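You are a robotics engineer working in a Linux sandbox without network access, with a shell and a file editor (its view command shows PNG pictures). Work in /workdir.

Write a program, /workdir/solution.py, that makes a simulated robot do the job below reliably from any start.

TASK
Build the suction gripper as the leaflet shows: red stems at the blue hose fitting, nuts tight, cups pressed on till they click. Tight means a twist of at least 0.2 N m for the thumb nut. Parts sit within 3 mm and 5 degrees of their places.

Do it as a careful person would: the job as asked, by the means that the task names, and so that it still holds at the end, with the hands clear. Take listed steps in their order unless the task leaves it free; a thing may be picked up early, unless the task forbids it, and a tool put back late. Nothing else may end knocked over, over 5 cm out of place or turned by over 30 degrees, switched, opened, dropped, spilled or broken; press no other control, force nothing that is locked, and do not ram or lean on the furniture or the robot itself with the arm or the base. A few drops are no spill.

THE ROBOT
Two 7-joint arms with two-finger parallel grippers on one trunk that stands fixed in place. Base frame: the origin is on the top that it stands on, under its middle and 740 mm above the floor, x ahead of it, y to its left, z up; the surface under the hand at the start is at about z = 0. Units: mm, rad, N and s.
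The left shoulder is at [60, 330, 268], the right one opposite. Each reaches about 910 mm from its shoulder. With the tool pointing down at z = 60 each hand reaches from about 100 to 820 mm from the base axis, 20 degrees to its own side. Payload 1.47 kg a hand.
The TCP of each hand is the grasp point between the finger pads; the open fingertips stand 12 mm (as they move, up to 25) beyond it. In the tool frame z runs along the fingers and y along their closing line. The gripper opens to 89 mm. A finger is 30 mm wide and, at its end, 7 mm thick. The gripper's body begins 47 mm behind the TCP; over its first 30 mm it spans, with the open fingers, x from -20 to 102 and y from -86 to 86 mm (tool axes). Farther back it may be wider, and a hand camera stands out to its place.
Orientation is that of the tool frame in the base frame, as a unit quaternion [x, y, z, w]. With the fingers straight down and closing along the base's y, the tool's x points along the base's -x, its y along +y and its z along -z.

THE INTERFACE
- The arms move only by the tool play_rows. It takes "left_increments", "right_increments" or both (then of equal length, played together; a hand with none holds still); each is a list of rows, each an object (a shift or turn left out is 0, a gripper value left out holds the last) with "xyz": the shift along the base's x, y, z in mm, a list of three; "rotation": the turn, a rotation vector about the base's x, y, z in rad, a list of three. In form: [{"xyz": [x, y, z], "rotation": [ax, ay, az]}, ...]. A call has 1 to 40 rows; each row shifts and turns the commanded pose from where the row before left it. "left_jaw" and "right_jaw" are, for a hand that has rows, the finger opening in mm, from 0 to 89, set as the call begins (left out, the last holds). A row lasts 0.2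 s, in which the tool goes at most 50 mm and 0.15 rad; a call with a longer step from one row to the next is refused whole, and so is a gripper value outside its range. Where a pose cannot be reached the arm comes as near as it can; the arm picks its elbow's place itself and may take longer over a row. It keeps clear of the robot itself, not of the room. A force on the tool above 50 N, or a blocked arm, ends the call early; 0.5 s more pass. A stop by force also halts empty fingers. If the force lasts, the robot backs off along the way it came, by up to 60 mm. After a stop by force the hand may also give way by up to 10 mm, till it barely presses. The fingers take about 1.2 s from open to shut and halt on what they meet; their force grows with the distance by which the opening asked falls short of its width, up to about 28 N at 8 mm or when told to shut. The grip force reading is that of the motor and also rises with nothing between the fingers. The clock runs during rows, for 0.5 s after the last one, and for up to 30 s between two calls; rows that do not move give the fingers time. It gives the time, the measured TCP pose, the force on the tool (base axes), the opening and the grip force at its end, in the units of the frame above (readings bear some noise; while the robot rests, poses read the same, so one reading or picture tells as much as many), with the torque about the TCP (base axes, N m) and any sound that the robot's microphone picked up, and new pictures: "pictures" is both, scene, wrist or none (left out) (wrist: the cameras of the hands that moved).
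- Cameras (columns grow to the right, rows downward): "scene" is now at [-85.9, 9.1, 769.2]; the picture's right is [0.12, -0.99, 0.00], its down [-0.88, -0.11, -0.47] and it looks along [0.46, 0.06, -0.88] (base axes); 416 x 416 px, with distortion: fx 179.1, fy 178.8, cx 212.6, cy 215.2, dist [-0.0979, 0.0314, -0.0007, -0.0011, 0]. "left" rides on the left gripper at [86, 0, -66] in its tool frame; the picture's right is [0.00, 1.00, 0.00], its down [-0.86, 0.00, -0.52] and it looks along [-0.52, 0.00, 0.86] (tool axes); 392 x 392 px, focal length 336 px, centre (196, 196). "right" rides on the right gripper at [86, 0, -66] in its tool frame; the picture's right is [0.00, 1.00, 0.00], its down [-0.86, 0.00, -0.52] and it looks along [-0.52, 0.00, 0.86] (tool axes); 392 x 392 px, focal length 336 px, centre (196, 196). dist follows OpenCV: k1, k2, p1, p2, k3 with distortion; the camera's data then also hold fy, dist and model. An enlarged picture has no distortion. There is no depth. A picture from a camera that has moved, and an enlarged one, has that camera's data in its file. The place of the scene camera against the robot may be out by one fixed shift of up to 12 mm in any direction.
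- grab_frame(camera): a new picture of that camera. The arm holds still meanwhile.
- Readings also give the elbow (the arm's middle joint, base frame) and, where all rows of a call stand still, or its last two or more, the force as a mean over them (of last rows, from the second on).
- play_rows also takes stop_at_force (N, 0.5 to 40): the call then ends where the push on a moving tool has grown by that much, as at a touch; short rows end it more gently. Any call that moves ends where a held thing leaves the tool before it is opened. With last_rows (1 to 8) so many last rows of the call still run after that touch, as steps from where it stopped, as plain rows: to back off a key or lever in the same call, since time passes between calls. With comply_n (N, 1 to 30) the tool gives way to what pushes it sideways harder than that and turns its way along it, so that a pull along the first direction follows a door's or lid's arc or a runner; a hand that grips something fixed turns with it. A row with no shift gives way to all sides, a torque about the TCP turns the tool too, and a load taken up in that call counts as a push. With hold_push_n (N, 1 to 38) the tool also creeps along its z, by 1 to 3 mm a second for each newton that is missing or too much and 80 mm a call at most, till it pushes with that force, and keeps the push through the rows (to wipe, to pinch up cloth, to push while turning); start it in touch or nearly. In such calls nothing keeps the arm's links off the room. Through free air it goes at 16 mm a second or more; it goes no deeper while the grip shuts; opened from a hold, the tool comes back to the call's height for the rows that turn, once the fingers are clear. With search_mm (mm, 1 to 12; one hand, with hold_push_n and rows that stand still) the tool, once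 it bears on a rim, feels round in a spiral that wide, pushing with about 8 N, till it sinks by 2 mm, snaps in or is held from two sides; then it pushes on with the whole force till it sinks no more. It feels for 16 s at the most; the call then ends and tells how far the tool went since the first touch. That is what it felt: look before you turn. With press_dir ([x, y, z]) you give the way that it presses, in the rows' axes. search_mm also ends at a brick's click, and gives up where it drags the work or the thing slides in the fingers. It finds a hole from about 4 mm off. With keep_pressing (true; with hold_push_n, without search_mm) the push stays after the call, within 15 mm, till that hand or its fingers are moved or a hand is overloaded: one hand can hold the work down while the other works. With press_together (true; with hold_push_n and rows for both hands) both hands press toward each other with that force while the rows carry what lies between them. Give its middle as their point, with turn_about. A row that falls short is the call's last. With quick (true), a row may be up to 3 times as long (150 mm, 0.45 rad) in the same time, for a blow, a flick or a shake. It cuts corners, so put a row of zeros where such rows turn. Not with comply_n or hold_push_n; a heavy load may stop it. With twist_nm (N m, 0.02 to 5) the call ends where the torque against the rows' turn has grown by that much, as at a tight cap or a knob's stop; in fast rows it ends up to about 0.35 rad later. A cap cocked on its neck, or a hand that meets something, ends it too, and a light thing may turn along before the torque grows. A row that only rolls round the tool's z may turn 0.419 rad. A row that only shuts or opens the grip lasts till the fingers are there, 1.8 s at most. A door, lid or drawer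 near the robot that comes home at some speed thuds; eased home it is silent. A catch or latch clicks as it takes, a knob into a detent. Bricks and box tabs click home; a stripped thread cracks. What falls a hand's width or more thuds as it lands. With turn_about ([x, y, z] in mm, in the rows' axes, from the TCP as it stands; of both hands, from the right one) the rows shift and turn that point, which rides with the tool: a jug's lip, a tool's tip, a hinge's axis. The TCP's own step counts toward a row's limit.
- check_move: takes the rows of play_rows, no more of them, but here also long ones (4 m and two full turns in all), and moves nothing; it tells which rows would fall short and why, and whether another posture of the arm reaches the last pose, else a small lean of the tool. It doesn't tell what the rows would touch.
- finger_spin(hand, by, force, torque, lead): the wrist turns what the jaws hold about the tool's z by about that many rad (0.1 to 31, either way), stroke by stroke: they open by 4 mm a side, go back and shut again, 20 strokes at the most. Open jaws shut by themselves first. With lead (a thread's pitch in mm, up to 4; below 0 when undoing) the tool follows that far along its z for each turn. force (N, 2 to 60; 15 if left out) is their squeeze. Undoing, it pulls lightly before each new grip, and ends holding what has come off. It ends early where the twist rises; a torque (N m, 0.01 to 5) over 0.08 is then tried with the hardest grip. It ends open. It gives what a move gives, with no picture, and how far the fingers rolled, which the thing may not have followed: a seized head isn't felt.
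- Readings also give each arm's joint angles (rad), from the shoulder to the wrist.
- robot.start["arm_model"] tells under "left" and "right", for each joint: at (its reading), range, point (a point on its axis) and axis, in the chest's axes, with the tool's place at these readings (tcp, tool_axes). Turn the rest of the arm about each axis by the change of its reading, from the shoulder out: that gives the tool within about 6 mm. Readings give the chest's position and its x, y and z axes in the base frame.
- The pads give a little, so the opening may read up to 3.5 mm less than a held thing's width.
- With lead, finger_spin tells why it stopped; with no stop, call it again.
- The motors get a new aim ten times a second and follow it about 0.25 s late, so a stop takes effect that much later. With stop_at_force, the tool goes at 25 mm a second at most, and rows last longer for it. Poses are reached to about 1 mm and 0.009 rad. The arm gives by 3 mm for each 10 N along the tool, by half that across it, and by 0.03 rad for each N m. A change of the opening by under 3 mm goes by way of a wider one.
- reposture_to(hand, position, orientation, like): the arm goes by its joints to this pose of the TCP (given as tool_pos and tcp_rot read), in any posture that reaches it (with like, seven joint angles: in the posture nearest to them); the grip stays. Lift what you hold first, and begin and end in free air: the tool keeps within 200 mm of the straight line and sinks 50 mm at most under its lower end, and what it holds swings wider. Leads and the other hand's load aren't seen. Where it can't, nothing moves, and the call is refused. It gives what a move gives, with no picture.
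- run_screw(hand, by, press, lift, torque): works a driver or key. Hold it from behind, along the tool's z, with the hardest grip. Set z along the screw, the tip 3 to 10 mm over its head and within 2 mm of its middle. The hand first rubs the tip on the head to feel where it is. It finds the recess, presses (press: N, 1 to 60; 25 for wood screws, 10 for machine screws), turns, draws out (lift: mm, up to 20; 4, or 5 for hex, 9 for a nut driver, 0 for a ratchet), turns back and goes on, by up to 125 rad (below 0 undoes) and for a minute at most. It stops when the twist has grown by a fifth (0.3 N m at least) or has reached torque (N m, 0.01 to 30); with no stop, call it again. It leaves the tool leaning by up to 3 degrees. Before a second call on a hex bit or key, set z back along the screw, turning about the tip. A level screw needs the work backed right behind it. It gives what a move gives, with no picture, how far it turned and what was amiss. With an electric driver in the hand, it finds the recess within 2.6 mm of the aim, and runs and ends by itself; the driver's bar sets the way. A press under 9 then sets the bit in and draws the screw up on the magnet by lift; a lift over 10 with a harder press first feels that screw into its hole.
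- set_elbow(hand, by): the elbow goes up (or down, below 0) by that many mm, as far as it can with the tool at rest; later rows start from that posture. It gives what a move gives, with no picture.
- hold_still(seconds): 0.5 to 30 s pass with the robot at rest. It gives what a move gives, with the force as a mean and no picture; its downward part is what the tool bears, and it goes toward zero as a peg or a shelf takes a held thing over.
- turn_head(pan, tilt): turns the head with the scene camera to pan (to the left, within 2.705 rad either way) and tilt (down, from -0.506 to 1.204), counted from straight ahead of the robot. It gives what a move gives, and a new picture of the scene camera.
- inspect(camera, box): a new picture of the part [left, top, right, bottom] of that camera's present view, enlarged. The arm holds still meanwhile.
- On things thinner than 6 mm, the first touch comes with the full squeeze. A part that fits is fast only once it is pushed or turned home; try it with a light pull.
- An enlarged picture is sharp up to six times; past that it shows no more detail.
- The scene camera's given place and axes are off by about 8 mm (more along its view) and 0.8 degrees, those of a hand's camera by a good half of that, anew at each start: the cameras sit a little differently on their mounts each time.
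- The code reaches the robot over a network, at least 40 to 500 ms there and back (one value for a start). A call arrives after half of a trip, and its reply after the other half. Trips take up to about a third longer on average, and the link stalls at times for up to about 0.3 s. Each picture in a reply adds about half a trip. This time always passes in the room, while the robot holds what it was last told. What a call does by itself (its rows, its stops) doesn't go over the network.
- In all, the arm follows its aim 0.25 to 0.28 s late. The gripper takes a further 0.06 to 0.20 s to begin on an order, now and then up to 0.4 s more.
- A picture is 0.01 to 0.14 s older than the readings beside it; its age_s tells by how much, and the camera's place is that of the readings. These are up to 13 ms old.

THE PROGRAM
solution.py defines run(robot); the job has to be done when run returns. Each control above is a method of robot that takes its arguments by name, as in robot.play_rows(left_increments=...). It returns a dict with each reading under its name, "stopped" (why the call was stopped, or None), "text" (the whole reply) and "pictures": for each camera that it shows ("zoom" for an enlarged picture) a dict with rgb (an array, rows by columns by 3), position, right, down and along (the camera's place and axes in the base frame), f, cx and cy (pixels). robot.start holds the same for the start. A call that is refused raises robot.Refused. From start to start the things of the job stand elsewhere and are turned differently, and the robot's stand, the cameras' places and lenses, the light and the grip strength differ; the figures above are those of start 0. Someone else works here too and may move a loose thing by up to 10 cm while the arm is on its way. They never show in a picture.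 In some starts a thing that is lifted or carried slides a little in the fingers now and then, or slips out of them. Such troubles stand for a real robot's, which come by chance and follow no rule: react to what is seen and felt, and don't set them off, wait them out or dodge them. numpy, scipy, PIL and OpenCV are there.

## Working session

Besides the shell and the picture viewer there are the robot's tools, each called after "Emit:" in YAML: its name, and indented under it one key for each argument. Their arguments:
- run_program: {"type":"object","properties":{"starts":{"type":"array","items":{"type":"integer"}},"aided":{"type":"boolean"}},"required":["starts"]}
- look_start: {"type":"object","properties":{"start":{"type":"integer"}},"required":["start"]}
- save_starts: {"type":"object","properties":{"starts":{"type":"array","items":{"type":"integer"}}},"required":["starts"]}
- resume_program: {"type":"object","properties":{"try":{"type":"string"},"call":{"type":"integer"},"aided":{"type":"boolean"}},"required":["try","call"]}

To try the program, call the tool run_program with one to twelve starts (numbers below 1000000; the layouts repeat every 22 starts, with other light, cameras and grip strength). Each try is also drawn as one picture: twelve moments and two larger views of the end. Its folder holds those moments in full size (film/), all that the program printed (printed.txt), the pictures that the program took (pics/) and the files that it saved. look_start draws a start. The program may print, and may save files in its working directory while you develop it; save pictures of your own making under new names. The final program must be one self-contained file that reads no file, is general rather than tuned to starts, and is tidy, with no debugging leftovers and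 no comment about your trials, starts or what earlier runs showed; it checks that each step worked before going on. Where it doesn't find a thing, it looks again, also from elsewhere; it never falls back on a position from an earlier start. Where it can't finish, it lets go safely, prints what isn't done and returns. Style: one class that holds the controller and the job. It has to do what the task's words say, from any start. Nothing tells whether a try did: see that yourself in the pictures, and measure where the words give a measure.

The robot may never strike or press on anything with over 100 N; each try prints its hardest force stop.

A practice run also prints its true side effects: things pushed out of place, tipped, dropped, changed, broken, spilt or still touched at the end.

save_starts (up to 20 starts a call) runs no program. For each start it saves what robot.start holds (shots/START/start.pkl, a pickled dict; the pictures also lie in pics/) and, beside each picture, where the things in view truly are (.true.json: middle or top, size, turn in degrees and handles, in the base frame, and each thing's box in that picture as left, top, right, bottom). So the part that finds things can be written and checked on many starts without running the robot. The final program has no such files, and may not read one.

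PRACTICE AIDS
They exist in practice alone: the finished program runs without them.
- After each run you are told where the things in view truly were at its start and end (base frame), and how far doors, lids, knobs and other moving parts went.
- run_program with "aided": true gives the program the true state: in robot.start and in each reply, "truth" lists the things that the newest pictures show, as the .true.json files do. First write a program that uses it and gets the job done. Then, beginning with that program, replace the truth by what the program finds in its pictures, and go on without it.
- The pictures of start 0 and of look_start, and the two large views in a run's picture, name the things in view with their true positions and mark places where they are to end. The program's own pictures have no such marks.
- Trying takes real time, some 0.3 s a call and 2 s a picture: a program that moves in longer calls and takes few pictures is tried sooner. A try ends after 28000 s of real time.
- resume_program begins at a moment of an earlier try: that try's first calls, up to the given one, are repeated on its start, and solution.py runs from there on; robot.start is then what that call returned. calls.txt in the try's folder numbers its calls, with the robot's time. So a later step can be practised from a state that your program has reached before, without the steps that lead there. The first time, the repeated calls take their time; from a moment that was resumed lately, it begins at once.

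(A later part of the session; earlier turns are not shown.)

View /workdir/v/a.png

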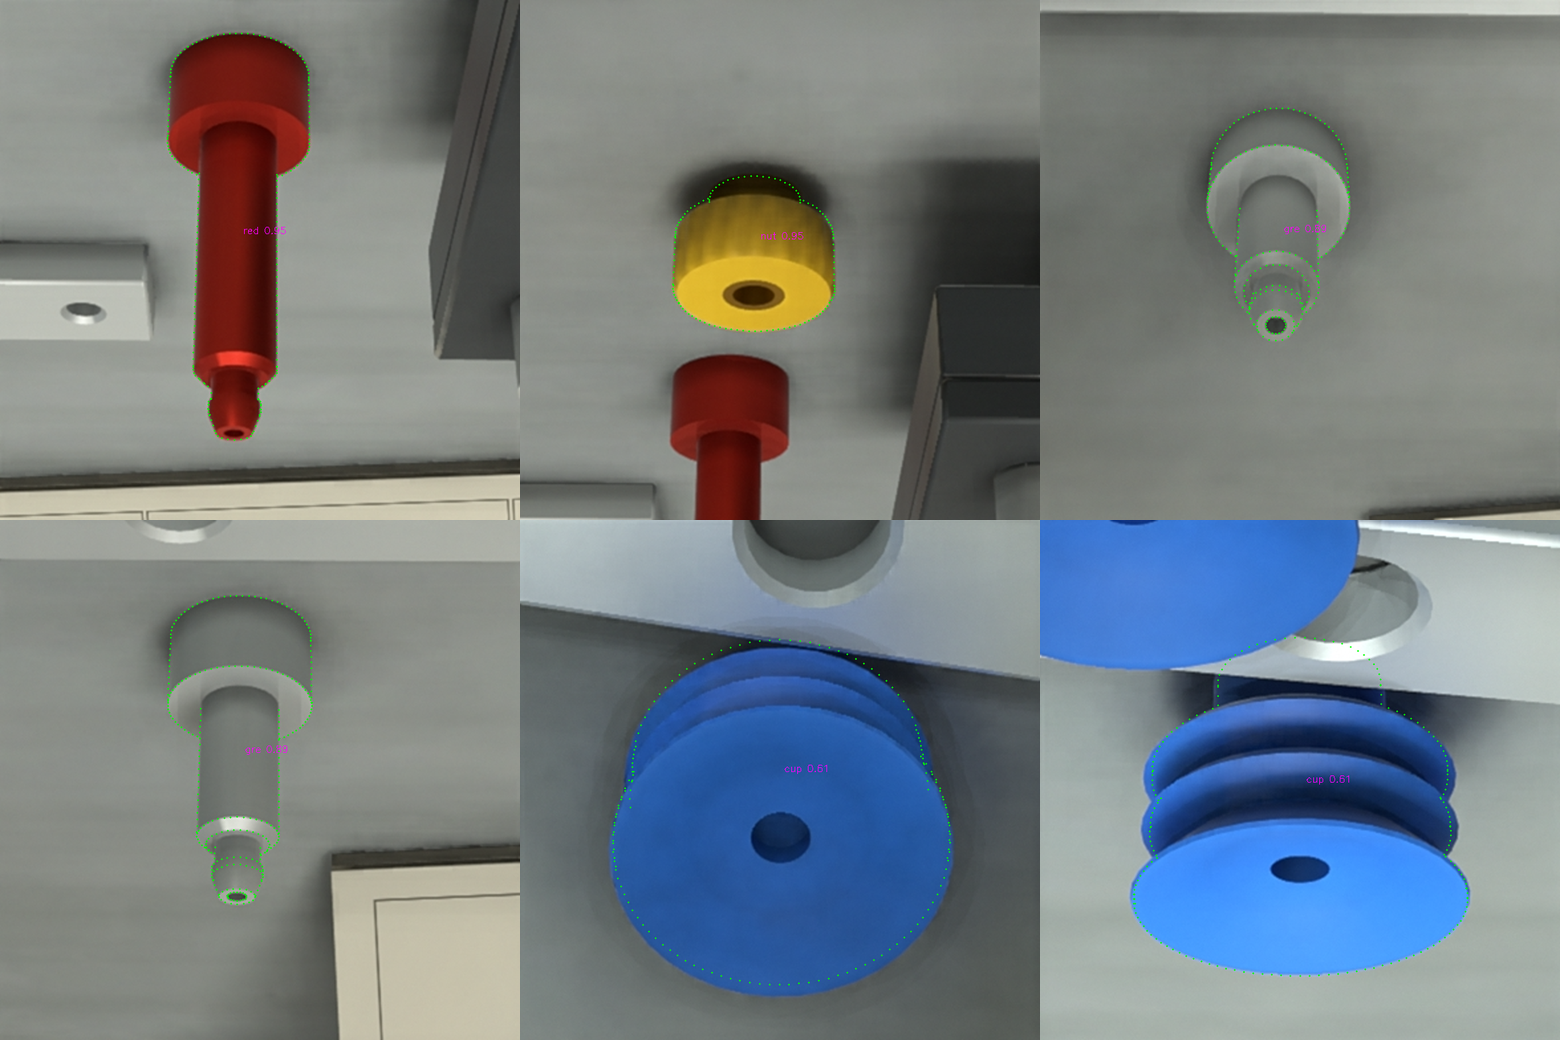

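```bash
cd /workdir && ls -la && ls src runs && wc -l src/* && cat build.py lib.py && cat src/a_head.py src/b_geom.py
```

```text
total 112
drwxr-xr-x  8 agent agent  4096 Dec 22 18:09 .
drwxr-xr-x 22 root  root   4096 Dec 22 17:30 ..
-rw-r--r--  1 agent agent  1242 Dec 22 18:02 M.pkl
-rw-r--r--  1 agent agent  2255 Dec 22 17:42 ba0.py
-rw-r--r--  1 agent agent   250 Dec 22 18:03 build.py
-rw-r--r--  1 agent agent  1250 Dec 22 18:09 lib.py
-rw-r--r--  1 agent agent   343 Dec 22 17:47 m2.py
-rw-r--r--  1 agent agent  2359 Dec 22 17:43 meas.py
-rw-r--r--  1 agent agent   446 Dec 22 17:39 mont.py
drwxr-xr-x  2 agent agent  4096 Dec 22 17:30 pics
drwxr-xr-x 11 agent agent  4096 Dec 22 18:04 runs
drwxr-xr-x 22 agent agent  4096 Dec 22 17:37 shots
-rw-r--r--  1 agent agent 32202 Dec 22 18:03 solution.py
drwxr-xr-x  2 agent agent  4096 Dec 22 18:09 src
drwxr-xr-x  3 agent agent  4096 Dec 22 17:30 start0
-rw-r--r--  1 agent agent   961 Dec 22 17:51 t_cal.py
-rw-r--r--  1 agent agent   938 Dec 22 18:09 t_fit.py
-rw-r--r--  1 agent agent   674 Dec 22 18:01 t_man.py
drwxr-xr-x  2 agent agent  4096 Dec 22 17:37 v
-rw-r--r--  1 agent agent  1637 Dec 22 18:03 x_survey.py
-rw-r--r--  1 agent agent  1727 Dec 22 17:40 xlib.py
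runs:
002_start0
003_start0
004_start0
005_start0
006_start0
007_start16
007_start3
007_start4
007_start9

src:
a_head.py
b_geom.py
c_manifold.py
c_manifold0.py
d_parts.py
f_room.py
g_core.py
   51 src/a_head.py
   88 src/b_geom.py
   67 src/c_manifold.py
   58 src/c_manifold0.py
  316 src/d_parts.py
  122 src/f_room.py
  249 src/g_core.py
  951 total
import sys,glob
parts=sys.argv[1:]
src=''.join(open(f).read() for f in sorted(glob.glob('src/[a-y]_*.py')))
for p in parts: src+=open(p).read()
open('solution.py','w').write(src)
compile(src,'solution.py','exec')
print(len(src.splitlines()),'lines')
import glob,pickle,json,time,sys
from PIL import Image
for _f in sorted(glob.glob('src/[a-y]_*.py')): exec(compile(open(_f).read(),_f,'exec'))
np.set_printoptions(precision=2,suppress=True,linewidth=200)
def toview(l):
    v=Record(**l); v.rgb=l['rgb'].astype(np.float32); v.cache={}; return v
def grid(ims,out='v/a.png',cols=4,size=392):
    rows=(len(ims)+cols-1)//cols
    im=Image.new('RGB',(cols*size,rows*size))
    for i,a in enumerate(ims): im.paste(Image.fromarray(np.clip(a,0,255).astype(np.uint8)).resize((size,size),Image.LANCZOS),((i%cols)*size,(i//cols)*size))
    im.save(out)
def draw(view,parts,scale=1):
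    im=cv2.resize(np.clip(view.rgb,0,255).astype(np.uint8),None,fx=scale,fy=scale,interpolation=cv2.INTER_CUBIC)
    for p in parts:
        for u,v in (project(view,edges_of(p,view,1.0)[0])+.5)*scale-.5: cv2.circle(im,(int(round(u)),int(round(v))),0 if scale<2 else 1,(0,255,0),-1)
        u,v=project(view,p.at)*scale; cv2.putText(im,'%s %.2f'%(p.kind[:3],p.score),(int(u)+10,int(v)-12),0,.4*max(1,scale*.6),(255,0,255))
    return im
def show(p): return '%s %s tilt %.1f az %.0f sc %.2f'%(p.kind,p.at.round(1),np.degrees(np.arccos(np.clip(p.axes[2,2],-1,1))),np.degrees(heading(p.axes[:,0 if p.kind=='bar' else 2])),p.score)
"""Builds the suction gripper of the leaflet: filters, stems, clamp bars, thumb nuts, cups.

Lengths are in mm, angles in rad, forces in N; places are in the robot's base frame.
"""
from functools import lru_cache
from types import SimpleNamespace as Record

import cv2
import numpy as np
from scipy import ndimage
from scipy.optimize import least_squares
from scipy.spatial.transform import Rotation

UP = np.array([0.0, 0.0, 1.0])

# ---------------------------------------------------------------------------- the robot
SHOULDER = {"left": np.array([60.0, 330.0, 268.0]), "right": np.array([60.0, -330.0, 268.0])}
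OTHER = {"left": "right", "right": "left"}
TOOL_DOWN = np.diag([-1.0, 1.0, -1.0])
CAMERA_AT = np.array([86.0, 0.0, -66.0])
CAMERA_AXES = np.array([[0.0, 1.0, 0.0], [-0.8559, 0.0, -0.5172], [-0.5172, 0.0, 0.8559]]).T
CAMERA_F, CAMERA_PX = 336.4, 392

# ---------------------------------------------------------------------------- the kit
# The manifold's x runs towards the hose fitting.
PLATE_Z, PLATE_HALF = 49.0, (110.0, 50.0)
PORT_X, STUD_X, ROW_Y, PORT_RIM = 36.0, 95.0, 30.0, 7.35
SPACER, STUD = 14.0, 38.0
CORNERS = ((1, 1), (1, -1), (-1, 1), (-1, -1))
LEAFLET_HALF, LEAFLET_DEPTH, LEAFLET_Z = 210.0, 96.5, 265.0
BOARD_HALF, BOARD_Z = (110.0, 60.0), 10.0
BAR_HALF, BAR_Z = (108.0, 13.0), 10.0


def stem_profile(height):
    return ((0, 12), (14, 12), (14.01, 6.5), (height - 10.5, 6.5), (height - 9, 5), (height - 8.99, 3.6),
            (height - 5, 3.6), (height - 4.8, 4), (height - 3.5, 4), (height, 2.8))


# profile: (height, radius) from the foot up. hue: see colour_of. tilts: how it can rest on the bench.
KINDS = {
    "filter": Record(count=4, hue=1.05, tilts=(0, 90), profile=((0, 5.3), (0.7, 6), (17.3, 6), (18, 5.3))),
    "red stem": Record(count=2, hue=0.5, tilts=(0, 98), profile=stem_profile(67)),
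    "grey stem": Record(count=2, hue=None, tilts=(0, 104), profile=stem_profile(49)),
    "bar": Record(count=2, hue=None, tilts=(0,), profile=((0, 13), (BAR_Z, 13))),
    "nut": Record(count=4, hue=1.3, tilts=(0, 90, 180),
                  profile=((0, 7.5), (6, 7.5), (6.01, 12.4), (7, 12.9), (17, 12.9), (18, 12.3))),
    "cup": Record(count=4, hue=-2.0, tilts=(0, 59.5, 87, 180),
                  profile=((0, 8.5), (8, 8.5), (8.01, 10), (11, 15), (12, 15), (15, 11), (17.5, 15), (18.5, 15),
                           (21.5, 11), (25.5, 16.3), (26, 16.3))),
}


# ---------------------------------------------------------------------------- geometry
def unit(v):
    return v / np.maximum(np.linalg.norm(v, axis=-1, keepdims=True), 1e-12)


def wrap(angle):
    return (angle + np.pi) % (2 * np.pi) - np.pi


def turn(rotation_vector):
    return Rotation.from_rotvec(rotation_vector).as_matrix()


def rotvec(matrix):
    return Rotation.from_matrix(matrix).as_rotvec()


def heading(v):
    return np.arctan2(v[1], v[0])


def level(yaw):
    return np.array([np.cos(yaw), np.sin(yaw), 0.0])


def tool_axes(yaw, pitch=0.0):
    """Fingers down, the camera looking along `yaw`; `pitch` swings the fingertips towards the camera's side."""
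    return turn(UP * yaw) @ turn([0.0, pitch, 0.0]) @ TOOL_DOWN


def on_floor_plan(pose, x, y, z):
    """Points given in the frame of a flat thing at pose (x, y, yaw)."""
    c, s = np.cos(pose[2]), np.sin(pose[2])
    return np.stack(np.broadcast_arrays(pose[0] + c * x - s * y, pose[1] + s * x + c * y, z), -1).astype(float)


def project(view, points):
    q = (points - view.at) @ view.axes
    return view.centre + view.f * q[..., :2] / np.maximum(q[..., 2:], 1.0)


def rays(view, pixels):
    q = (np.asarray(pixels, float) - view.centre) / view.f
    return unit(q @ view.axes[:, :2].T + view.axes[:, 2])


def on_plane(view, pixels, z):
    d = rays(view, pixels)
    return view.at + d * (z - view.at[2]) / np.minimum(d[..., 2:], -1e-3)


def in_picture(view, pixels, margin=1.0):
    return np.all((pixels >= margin) & (pixels <= np.array(view.rgb.shape[1::-1]) - 1 - margin), -1)


def sample(image, pixels):
    """Bilinear samples of an image at an array (rows, columns, 2) of pixel places."""
    return cv2.remap(image, pixels.astype(np.float32), None, cv2.INTER_LINEAR, borderMode=cv2.BORDER_REPLICATE)


def make_view(picture, at=None, axes=None):
    """A picture without distortion, with its camera's place and axes."""
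    rgb = picture["rgb"].astype(np.float32)
    f, centre = float(picture["f"]), np.array([picture["cx"], picture["cy"]]) - 0.5
    if picture.get("dist") is not None:
        lens = np.array([[f, 0, centre[0]], [0, picture.get("fy", f), centre[1]], [0, 0, 1]])
        ideal = np.array([[f, 0, centre[0]], [0, f, centre[1]], [0, 0, 1]])
        rgb = cv2.undistort(rgb, lens, np.array(picture["dist"], float), None, ideal)
    if at is None:
        at = np.array(picture["position"], float)
        axes = Rotation.from_matrix(np.array([picture[k] for k in ("right", "down", "along")]).T).as_matrix()
    return Record(rgb=rgb, at=at, axes=axes, f=f, centre=centre, cache={})


def log_grey(view):
    if "grey" not in view.cache:
        view.cache["grey"] = np.log(view.rgb.mean(2) + 8.0)
    return view.cache["grey"]


def top_view(view, image, pose, half_x, half_y, z, step):
    """The image resampled on the level plane at z round pose (x, y, yaw); returns it with each sample's place."""
    x, y = np.meshgrid(np.arange(-half_x, half_x + 1e-6, step), np.arange(-half_y, half_y + 1e-6, step))
    places = on_floor_plan(pose, x, y, z)
    pixels = project(view, places)
    return sample(image, pixels), places, in_picture(view, pixels)
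```

```bash
cd /workdir && cat src/c_manifold.py src/c_manifold0.py src/d_parts.py
```

```text
# ---------------------------------------------------------------------------- seeing the manifold
def port_places(manifold):
    return np.array([on_floor_plan(manifold, i * PORT_X, j * ROW_Y, PLATE_Z) for i, j in CORNERS])


def find_ports(view, manifold):
    """The manifold's pose from the pattern of its four ports, searched round a rough pose."""
    step = 0.7
    grey, places, _ = top_view(view, log_grey(view), manifold, 105, 84, PLATE_Z, step)
    r = np.hypot(*np.mgrid[-16:17, -16:17]) * step
    inside, outside = (r < PORT_RIM).astype(np.float32), ((r > PORT_RIM + 0.8) & (r < 11)).astype(np.float32)
    around = cv2.filter2D(grey, -1, outside / outside.sum())
    spread = np.sqrt(np.maximum(cv2.filter2D(grey * grey, -1, outside / outside.sum()) - around ** 2, 0))
    hole = np.clip(around - cv2.filter2D(grey, -1, inside / inside.sum()) - 2 * spread, 0, 0.3)
    hole = cv2.GaussianBlur(hole, (0, 0), 1.5)
    best = (0.0, None)
    for yaw in np.arange(-0.2, 0.2, 0.015):
        shifts = np.array([on_floor_plan((0, 0, yaw), i * PORT_X, j * ROW_Y, 0)[1::-1] for i, j in CORNERS]) / step
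        score = np.prod([ndimage.shift(hole, -np.round(s), order=0) for s in shifts], 0) ** 0.25
        k = np.unravel_index(np.argmax(score), score.shape)
        if score[k] > best[0]:
            best = (score[k], np.array([*places[k][:2], manifold[2] + yaw]))
    return best[1] if best[0] > 0.02 else None


def rim_centre(view, place):
    """The middle of a port's rim, from a place that is right to about a millimetre."""
    ring = np.array([level(a) for a in np.linspace(0, 2 * np.pi, 60, endpoint=False)])
    radii = np.arange(10.0, 5.0, -0.1)
    for _ in range(3):
        pixels = project(view, place + ring[:, None] * radii[None, :, None])
        if not in_picture(view, pixels).all():
            return None
        grey = ndimage.gaussian_filter(sample(log_grey(view), pixels), (0.7, 1.0), mode=("wrap", "nearest"))
        change = np.abs(grey - np.median(grey[:, :12], 1, keepdims=True))
        points = []
        for d, line in zip(ring, change):
            first = np.argmax(line > 0.1)
            if 8 < first < len(radii) - 9:
                half = 0.5 * min(line[first:first + 8].max(), 0.6)
                k = max(np.argmax(line > half), 1)
                points.append(place + d * (radii[k] + 0.1 * (line[k] - half) / (line[k] - line[k - 1] + 1e-9)))
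        if len(points) < 25:
            return None
        points = np.array(points)[:, :2]
        fit = least_squares(lambda c: np.linalg.norm(points - c, axis=1) - PORT_RIM, place[:2],
                            loss="cauchy", f_scale=0.15)
        place = np.array([*fit.x, PLATE_Z])
    return place if np.median(np.abs(fit.fun)) < 0.3 else None


def solve_mount(sightings, manifold):
    """The camera's place and axes on the hand, and the manifold's pose, from (tool place, tool axes, port, ray)."""
    def misses(x):
        ports = port_places(x[6:])
        out = []
        for at, axes, port, ray in sightings:
            eye, d = at + axes @ (CAMERA_AT + x[:3]), axes @ CAMERA_AXES @ turn(x[3:6]) @ ray
            out.extend((eye + d * (PLATE_Z - eye[2]) / d[2] - ports[port])[:2])
        return np.concatenate([out, x[:3] * 0.01, x[3:6] * 5])

    fit = least_squares(misses, np.r_[np.zeros(6), manifold], x_scale=[1, 1, 1, .01, .01, .01, 1, 1, .01],
                        loss="soft_l1", f_scale=0.2)
    x = fit.x
    return (CAMERA_AT + x[:3], CAMERA_AXES @ turn(x[3:6])), x[6:], np.sqrt(np.mean(fit.fun[:-6] ** 2))


def box_mean(flat, step, half_x, half_y, x=0.0, y=0.0):
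    """For each sample of a top view, the mean over a box that lies at (x, y) from it."""
    blurred = cv2.blur(flat, (2 * int(half_x / step) + 1, 2 * int(half_y / step) + 1))
    return np.roll(blurred, (-round(y / step), -round(x / step)), (0, 1))


def scan(view, images, middle, half, z, step, yaws, rate):
    """Tries a flat thing at every place round `middle` and every yaw; returns (rating, pose), the best first.

    `rate` turns the images' top views, their x along the thing, into a rating for each place.
    """
    found = []
    for yaw in yaws:
        flat, places, seen = top_view(view, np.dstack(images), (*middle[:2], yaw), half + 140, half + 140, z, step)
        rating = rate(*cv2.split(flat))
        rating = rating * seen * (np.hypot(places[..., 0] - middle[0], places[..., 1] - middle[1]) < half)
        for _ in range(3):
            row, column = np.unravel_index(np.argmax(rating), rating.shape)
            found.append((float(rating[row, column]), np.array([*places[row, column, :2], yaw])))
            rating[max(row - 8, 0):row + 9, max(column - 8, 0):column + 9] = 0
    return sorted(found, key=lambda item: -item[0])


def find_manifold(view, middle, half):
    """Rough pose of the manifold: an evenly dark plate on the lighter bench, with a blue fitting at one end."""
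    def rate(dark, blue):
        spread = np.sqrt(np.maximum(box_mean(dark * dark, 4, 80, 40) - box_mean(dark, 4, 80, 40) ** 2, 0))
        sides = [box_mean(dark, 4, *box) for box in ((100, 5, 0, 60), (100, 5, 0, -60), (5, 44, 118), (5, 44, -118))]
        plate = np.clip(sides - box_mean(dark, 4, 106, 46), 0, 0.7).mean(0) - spread
        fitting = box_mean(blue, 4, 12, 8, 128) - box_mean(blue, 4, 30, 8, 75)
        return np.maximum(plate, 0) * np.maximum(fitting, 0) ** 0.5

    blue = np.clip(np.log((view.rgb[..., 2] + 8) / (view.rgb[..., 0] + 8)) - 0.3, 0, 0.5)
    rating, pose = scan(view, (log_grey(view), blue), middle, half, PLATE_Z - 5, 4.0, np.arange(-np.pi, np.pi, 0.06), rate)[0]
    return pose if rating > 0.03 else None


def find_leaflet(view, manifold):
    """Pose of the leaflet's front foot (its x points away from the manifold): a pale slanted sheet beside it."""
    t = np.linspace(0.05, 0.95, 12)
    across, rise = np.r_[2 * t - 1, 2 * t - 1, -np.ones(12), np.ones(12)], np.r_[0 * t, 0 * t + 1, t, t]
    out_across, out_rise = np.repeat([0, 0, -1, 1], 12), np.repeat([-1, 1, 0, 0], 12)
    pale = (2 * np.log(view.rgb[..., :2].mean(2) + 8) - np.log(view.rgb[..., 2] + 8)).astype(np.float32)

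    def rate(poses):
        pose = poses.T[:, :, None]
        inner, outer = [sample(pale, project(view, on_floor_plan(
            pose, (rise + s * out_rise / 282) * LEAFLET_DEPTH, across * LEAFLET_HALF + s * out_across,
            (rise + s * out_rise / 282) * LEAFLET_Z))) for s in (-7, 9)]
        return np.clip(inner - outer, -0.1, 0.35) @ np.repeat([2, 0.5, 1, 1], 12) / 54

    poses = np.array([[*on_floor_plan(manifold, x, side * y, 0)[:2], manifold[2] + side * np.pi / 2 + a]
                      for side in (1, -1) for x in range(-200, 201, 10) for y in range(120, 360, 8)
                      for a in np.arange(-0.36, 0.37, 0.06)])
    ratings = np.concatenate([rate(chunk) for chunk in np.array_split(poses, 8)])
    return poses[np.argmax(ratings)] if ratings.max() > 0.08 else None


# ---------------------------------------------------------------------------- the parts' shapes
# A part is a record of its kind, the place of its middle and its axes (z runs from its foot to its top).
def make_part(kind, at, axes):
    return Record(kind=kind, at=np.array(at, float), axes=np.array(axes, float), score=0.0)


def height_of(kind):
    return KINDS[kind].profile[-1][0]


def radius_of(kind):
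    return max(r for _, r in KINDS[kind].profile)


def tilt_of(part):
    """The angle from upright; filters and bars are alike at both ends."""
    up = part.axes[2, 2]
    return np.arccos(np.clip(abs(up) if part.kind in ("filter", "bar") else up, -1, 1))


def carried(part, at, axes):
    """A part known in the frame (at, axes), in the base frame."""
    return make_part(part.kind, at + axes @ part.at, axes @ part.axes)


def relative(part, at, axes):
    return make_part(part.kind, (part.at - at) @ axes, axes.T @ part.axes)


def hang(kind, axes):
    """How far the part's lowest point is below its middle."""
    if kind == "bar":
        return np.abs(axes[2]) @ [*BAR_HALF, BAR_Z / 2]
    z, r = np.array(KINDS[kind].profile, float).T
    return np.max(r * np.hypot(*axes[2, :2]) - (z - z[-1] / 2) * axes[2, 2])


@lru_cache(None)
def surface(kind):
    """Points on a part, about its middle."""
    if kind == "bar":
        return block_points((0, 0, 0), *BAR_HALF, (-BAR_Z / 2, 0, BAR_Z / 2), 4)
    z, r = np.array(KINDS[kind].profile, float).T
    corners = [(a, b) for a, b, c, d in zip(z, r, np.r_[0, r[:-1]], np.r_[r[1:], 0]) if b >= max(c, d)]
    rings = corners + [(a, np.interp(a, z, r)) for a in np.arange(0, z[-1], 5)] + [(0, r[0] / 2), (z[-1], r[-1] / 2)]
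    return np.array([b * level(t) + UP * (a - z[-1] / 2) for a, b in rings
                     for t in np.linspace(0, 2 * np.pi, max(8, int(1.6 * b)), endpoint=False)])


def part_points(part):
    return part.at + surface(part.kind) @ part.axes.T


def board_points(board):
    pegs = [tube_points(on_floor_plan(board, x, y, BOARD_Z), on_floor_plan(board, x, y, BOARD_Z + 7), 4, 4)
            for x in (-78, -26, 26, 78) for y in (-32, 32)]
    return np.vstack([block_points(board, *BOARD_HALF, (4, BOARD_Z), 5)] + pegs)


def circle(radius, z, spacing):
    """Points of a level circle, their tangents and their outward directions."""
    angles = np.linspace(0, 2 * np.pi, max(10, int(2 * np.pi * radius / spacing)), endpoint=False)
    out = np.c_[np.cos(angles), np.sin(angles), 0 * angles]
    return radius * out + UP * z, np.cross(UP, out), out


def bar_edges(eye, spacing):
    lines = []
    for k in (0, 1):
        for side in (1, -1):
            out, along = side * np.eye(3)[k], np.eye(3)[1 - k]
            steps = np.arange(1 - BAR_HALF[1 - k], BAR_HALF[1 - k], spacing * (1, 3)[k])
            for z in (BAR_Z / 2, -BAR_Z / 2)[:1 + int(eye @ out > BAR_HALF[k] + 0.15 * eye[2])]:
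                points = out * BAR_HALF[k] + UP * z + np.outer(steps, along)
                lines.append((points, along + 0 * points, out + 0 * points))
    for x, r in ((PORT_X, 8.5), (-PORT_X, 8.5), (STUD_X, 5.0), (-STUD_X, 5.0)):
        for inset in (0.0, 1.5):
            points, tangents, out = circle(r - inset, BAR_Z / 2 - inset, spacing * 1.5)
            lines.append((points + [x, 0, 0], tangents, out))
    return [np.vstack(column) for column in zip(*lines)]


def turned_edges(kind, eye, spacing):
    """Outline of a turned part as seen from `eye`; for a grey one, also the edges within the outline."""
    z, r = np.array(KINDS[kind].profile, float).T
    z = z - z[-1] / 2
    normals = unit(np.vstack([[0, -1], np.c_[np.diff(z), -np.diff(r)], [0, 1]]))
    lines = []
    for i in range(len(z)):
        before, after = normals[i], normals[i + 1]
        if before[0] * after[1] - before[1] * after[0] > 0:
            points, tangents, out = circle(r[i], z[i], spacing)
            lines.append((points, tangents, out * (before + after)[0] + UP * (before + after)[1]))
        if i + 1 < len(z) and z[i + 1] - z[i] > 1.2:
            cosine = (r[i] - after[1] * (eye[2] - z[i]) / after[0]) / max(np.hypot(*eye[:2]), 1e-6)
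            for side in (1, -1) if abs(cosine) < 1 else ():
                out = level(heading(eye) + side * np.arccos(cosine))
                a, b = r[i] * out + UP * z[i], r[i + 1] * out + UP * z[i + 1]
                count = int(np.linalg.norm(np.cross(b - a, unit(eye))) / spacing) + 1
                points = a + np.outer((np.arange(count) + 0.5) / count, b - a)
                lines.append((points, unit(b - a) + 0 * points, out * after[0] + UP * after[1] + 0 * points))
    grey = KINDS[kind].hue is None
    if grey:
        lines += [circle(1.5, z[-1], spacing / 2)]
    points, tangents, out = [np.vstack(column) for column in zip(*lines)]
    steps = np.geomspace(0.4, 2.2 * max(z[-1], r.max()), 22)
    q = points[:, None] + unit(eye - points)[:, None] * (steps if grey else np.r_[steps, -steps])[:, None]
    hidden = (np.hypot(q[..., 0], q[..., 1]) < np.interp(q[..., 2], z, r) - 0.08) & (np.abs(q[..., 2]) < z[-1] - 0.05)
    shown = ~hidden.any(1)
    return points[shown], tangents[shown], out[shown]


def edges_of(part, view, spacing=1.5):
    """Points on the part's visible edges, with the outward normals across the line of sight."""
    eye = (view.at - part.at) @ part.axes
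    points, tangents, out = bar_edges(eye, spacing) if part.kind == "bar" else turned_edges(part.kind, eye, spacing)
    normals = unit(np.cross(points - eye, tangents))
    normals *= np.where((normals * out).sum(1) < 0, -1, 1)[:, None]
    return part.at + points @ part.axes.T, normals @ part.axes.T


def behind_box(eye, points, low, high):
    d = points - eye
    d[np.abs(d) < 1e-9] = 1e-9
    a, b = (low - eye) / d, (high - eye) / d
    enter, leave = np.minimum(a, b).max(1), np.maximum(a, b).min(1)
    return (enter < leave) & (enter < 1) & (leave > 0)


def behind_fingers(view, points):
    if not hasattr(view, "tool"):
        return np.zeros(len(points), bool)
    at, axes = view.tool
    eye, points = (view.at - at) @ axes, (points - at) @ axes
    points[:, 1] = np.abs(points[:, 1])
    fingers = hand_boxes(view.width - 0.8, view.width + 1.0)[:2]
    return np.any([behind_box(eye * [1, 0, 1], points, *box) for box in fingers], 0)


# ---------------------------------------------------------------------------- seeing the parts
def colour_of(view):
    """Hue (0 red, pi/2 yellow, -pi/2 blue) and saturation of each pixel, with the colour cast taken out."""
    if "colour" not in view.cache:
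        rgb = cv2.GaussianBlur(view.rgb, (0, 0), 0.6)
        pixels = rgb[::4, ::4].reshape(-1, 3) + 1
        plain = pixels[(np.ptp(pixels, axis=1) < 0.25 * pixels.max(1)) & (pixels.max(1) > 35)]
        if len(plain) > 100:
            rgb = rgb / np.median(plain / plain.mean(1, keepdims=True), 0)
        red, green, blue = np.moveaxis(rgb / (rgb.mean(2, keepdims=True) + 10), 2, 0)
        u, v = red - green, (red + green) / 2 - blue
        view.cache["colour"] = np.arctan2(v, u), np.hypot(u, v)
    return view.cache["colour"]


def likeness(view, kind):
    """The image in which the kind's edges are sought: 1 on its colour and 0 elsewhere, or brightness if it is grey."""
    if KINDS[kind].hue is None:
        return log_grey(view)
    if kind not in view.cache:
        hue, saturation = colour_of(view)
        gate = np.clip((0.55 - np.abs(wrap(hue - KINDS[kind].hue))) / 0.25, 0, 1)
        view.cache[kind] = (np.clip((saturation - 0.15) / 0.5, 0, 1) * gate).astype(np.float32)
    return view.cache[kind]


def seek_edges(part, view, reach):
    """For each edge point in sight: how far out (mm) the picture's edge lies, and how clear it is (0 to 1)."""
    points, normals = edges_of(part, view)
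    pixels = project(view, points)
    shown = in_picture(view, pixels, 2) & ~behind_fingers(view, points)
    if shown.sum() < 8:
        return None
    points, normals, pixels = points[shown], normals[shown], pixels[shown]
    outward = project(view, points + normals) - pixels
    scale = np.median(np.linalg.norm(outward, axis=1))
    step = max(0.5 / scale, reach / 20)
    offsets = np.arange(-1, 1.001, 1 / (np.ceil(reach / step) + 4)) * (np.ceil(reach / step) + 4) * step
    places = pixels[:, None] + offsets[:, None] * outward[:, None]
    aside = outward[:, None, ::-1] * [1, -1] * max(0.4, 0.8 / scale)
    lines = np.mean([sample(likeness(view, part.kind), places + k * aside) for k in (-1, 0, 1)], 0)
    slope = -ndimage.gaussian_filter1d(lines, 1.5, axis=1, order=1, mode="nearest") / (step * scale)
    grey = KINDS[part.kind].hue is None
    slope = np.abs(slope) if grey else slope
    clear = np.clip(slope * max(1.0, 2 * step * scale) / (0.025 if grey else 0.1), 0, None)
    peak = (slope[:, 1:-1] >= slope[:, :-2]) & (slope[:, 1:-1] > slope[:, 2:])
    k = 1 + np.argmax(peak * np.minimum(clear, 1 + 0.1 * clear)[:, 1:-1] * np.exp(-(offsets[1:-1] / reach) ** 2), 1)
    rows = np.arange(len(k))
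    a, b, c = slope[rows, k - 1], slope[rows, k], slope[rows, k + 1]
    offset = offsets[k] + step * np.clip(0.5 * (c - a) / np.maximum(2 * b - a - c, 1e-9), -0.5, 0.5)
    return Record(points=points, normals=normals, offset=offset, pixel=1 / scale, share=shown.mean(),
                  clear=np.clip(1.4 * clear[rows, k] - 0.4, 0, 1) * peak[rows, k - 1])


def agreement(part, views):
    """The share of the part's edges that the pictures bear out."""
    found = [seek_edges(part, view, 1.5) for view in views]
    return float(np.mean([0.0 if e is None else min(1.0, e.share / 0.5)
                          * np.mean(e.clear * np.exp(-0.5 * (e.offset / (0.45 + 0.45 * e.pixel)) ** 2)) for e in found]))


def fit_part(start, views, slack, frame=np.eye(3), reaches=(4, 3, 2, 1.2, 1)):
    """Moves a part onto its edges in the views. `slack`: the expected shifts and turns along the axes of `frame`."""
    part = make_part(start.kind, start.at, start.axes)
    stiffness = np.diag(1 / np.asarray(slack, float) ** 2)
    for reach in reaches:
        found = [e for e in (seek_edges(part, view, reach) for view in views) if e is not None]
        if not found:
            return part
        jacobian = np.vstack([np.c_[e.normals @ frame, np.cross(e.points - part.at, e.normals) @ frame] for e in found])
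        offset, clear, spread = np.concatenate(
            [[e.offset, e.clear, 0 * e.offset + 0.25 * reach + 0.2 * e.pixel] for e in found], 1)
        moved = np.r_[(part.at - start.at) @ frame, rotvec(part.axes @ start.axes.T) @ frame]
        change = np.zeros(6)
        for _ in range(5):
            weight = 0.15 * clear / (spread ** 2 + (offset - jacobian @ change) ** 2 * 2)
            change = np.linalg.solve(jacobian.T * weight @ jacobian + stiffness,
                                     jacobian.T @ (weight * offset) - stiffness @ moved)
        part.at, part.axes = part.at + frame @ change[:3], turn(frame @ change[3:]) @ part.axes
    part.score = agreement(part, views)
    return part


RESTING = (30, 30, 0.02, 0.002, 0.002, 1)


def resting_axes(kind, lying=True):
    tilts = np.radians(KINDS[kind].tilts if lying else (0,))
    return [turn(UP * yaw) @ turn([0, tilt, 0]) for tilt in tilts
            for yaw in np.arange(0, np.pi if kind == "filter" else 2 * np.pi, np.pi / 8 if np.sin(tilt) > 0.1 else 7)]


def slope_maps(view, kind, shrink):
    """Edge directions for matching: signed for a colour, doubled in angle for grey."""
    if (kind, shrink) not in view.cache:
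        image = likeness(view, kind)
        size = len(image) // shrink
        image = cv2.resize(image[:size * shrink, :size * shrink], (size, size), interpolation=cv2.INTER_AREA)
        slope = (cv2.Sobel(image, cv2.CV_32F, 1, 0) + 1j * cv2.Sobel(image, cv2.CV_32F, 0, 1)) / 8
        length = np.abs(slope) + 1e-9
        field = (slope / length) ** 2 * length / (length + 0.025) if KINDS[kind].hue is None else -slope / (length + 0.08)
        view.cache[kind, shrink] = np.pad(ndimage.gaussian_filter(field, 0.6).astype(np.complex64), 200)
    return view.cache[kind, shrink]


def match(view, kind, pixel, reach, floor, lying=True):
    """For each way to rest on `floor`, the best place within `reach` pixels of `pixel`; the best first."""
    distance = np.linalg.norm(on_plane(view, pixel, floor + 10) - view.at)
    shrink = max(1, int(0.9 * view.f / distance))
    field, n = slope_maps(view, kind, shrink), int(np.clip(reach / shrink, 1, 60))
    found = []
    for axes in resting_axes(kind, lying):
        z = floor + hang(kind, axes)
        points, normals = edges_of(make_part(kind, on_plane(view, pixel, z), axes), view, 2.0)
        pixels = project(view, points)
        outward = unit(project(view, points + normals) - pixels) @ [1, -1j]
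        spots = np.clip(np.round((pixels + 0.5) / shrink - 0.5).astype(int) + 200, n, len(field) - n - 1)
        total = np.zeros((2 * n + 1, 2 * n + 1), np.complex64)
        for (u, v), way in zip(spots, outward ** (2 if KINDS[kind].hue is None else 1)):
            total += field[v - n:v + n + 1, u - n:u + n + 1] * np.complex64(way)
        v, u = np.unravel_index(np.argmax(total.real), total.shape)
        part = make_part(kind, on_plane(view, pixel + shrink * np.array([u - n, v - n]), z), axes)
        part.score = total.real[v, u] / len(spots)
        found.append(part)
    return sorted(found, key=lambda part: -part.score)


def candidates(view, kind):
    """(pixel, reach) of the places in a picture where a turned part of this kind may be."""
    if KINDS[kind].hue is None:
        busy = np.abs(slope_maps(view, kind, 1))[200:-200, 200:-200] > 0.5
        return [(np.array([u + 20.0, v + 20.0]), 20) for u in range(0, len(busy), 40) for v in range(0, len(busy), 40)
                if busy[max(v - 8, 0):v + 48, max(u - 8, 0):u + 48].sum() > 25]
    count, labels, stats, middles = cv2.connectedComponentsWithStats((likeness(view, kind) > 0.5).astype(np.uint8))
    found = []
    for k in range(1, count):
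        scale = view.f / np.linalg.norm(on_plane(view, middles[k], 10) - view.at)
        area = stats[k, cv2.CC_STAT_AREA] / (scale ** 2 * np.pi * radius_of(kind) ** 2)
        if 0.3 < area < 7:
            rows, columns = np.nonzero(labels == k)
            ends = np.c_[columns, rows][[columns.argmin(), columns.argmax(), rows.argmin(), rows.argmax()]]
            inward = ends + unit(middles[k] - ends) * scale * radius_of(kind)
            found += [(p, 9 * scale) for p in ([middles[k]] if area < 1.7 else [middles[k], *inward])]
    return found


def find_bars(view, middle, half):
    def rate(flat):
        down, across = np.gradient(flat.astype(np.float32))
        length = np.hypot(down, across) + 1e-9
        strength = length / (length + 0.03)
        lines = strength * (down ** 2 - across ** 2) / length ** 2
        sides = [np.maximum(box_mean(lines, 2, 104, 0, 0, y), 0) for y in (12, -12)]
        holes = np.mean([box_mean(strength, 2, r, r, x) for x, r in ((36, 6), (-36, 6), (95, 4), (-95, 4))], 0)
        plain = np.mean([box_mean(strength, 2, 16, 6, x) for x in (-66, 0, 66)], 0)
        return np.sqrt(sides[0] * sides[1]) * np.maximum(holes - plain, 0)

    bars = []
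    for rating, pose in scan(view, [log_grey(view)], middle, half, BAR_Z, 2.0, np.arange(0, np.pi, 0.035), rate)[:40]:
        at = np.r_[pose[:2], BAR_Z / 2]
        if rating > 0.05 and all(np.linalg.norm(at - other.at) > 22 for other in bars):
            bars.append(fit_part(make_part("bar", at, turn(UP * pose[2])), [view], RESTING))
    return bars


def find_board(view, middle, half):
    """The pale parts board, as (rating, pose)."""
    def rate(flat):
        x, y = BOARD_HALF
        steps = [box_mean(flat, 4, *size, *(side * (place - 8 * np.sign(place))))
                 - box_mean(flat, 4, *size, *(side * (place + 8 * np.sign(place))))
                 for size, place in (((x - 8, 4), np.array([0, y])), ((4, y - 8), np.array([x, 0]))) for side in (1, -1)]
        return np.prod(np.clip(steps, 0, 0.4), 0) ** 0.25

    return scan(view, [log_grey(view)], middle, half, BOARD_Z, 4.0, np.arange(0, np.pi, 0.05), rate)[0]
```

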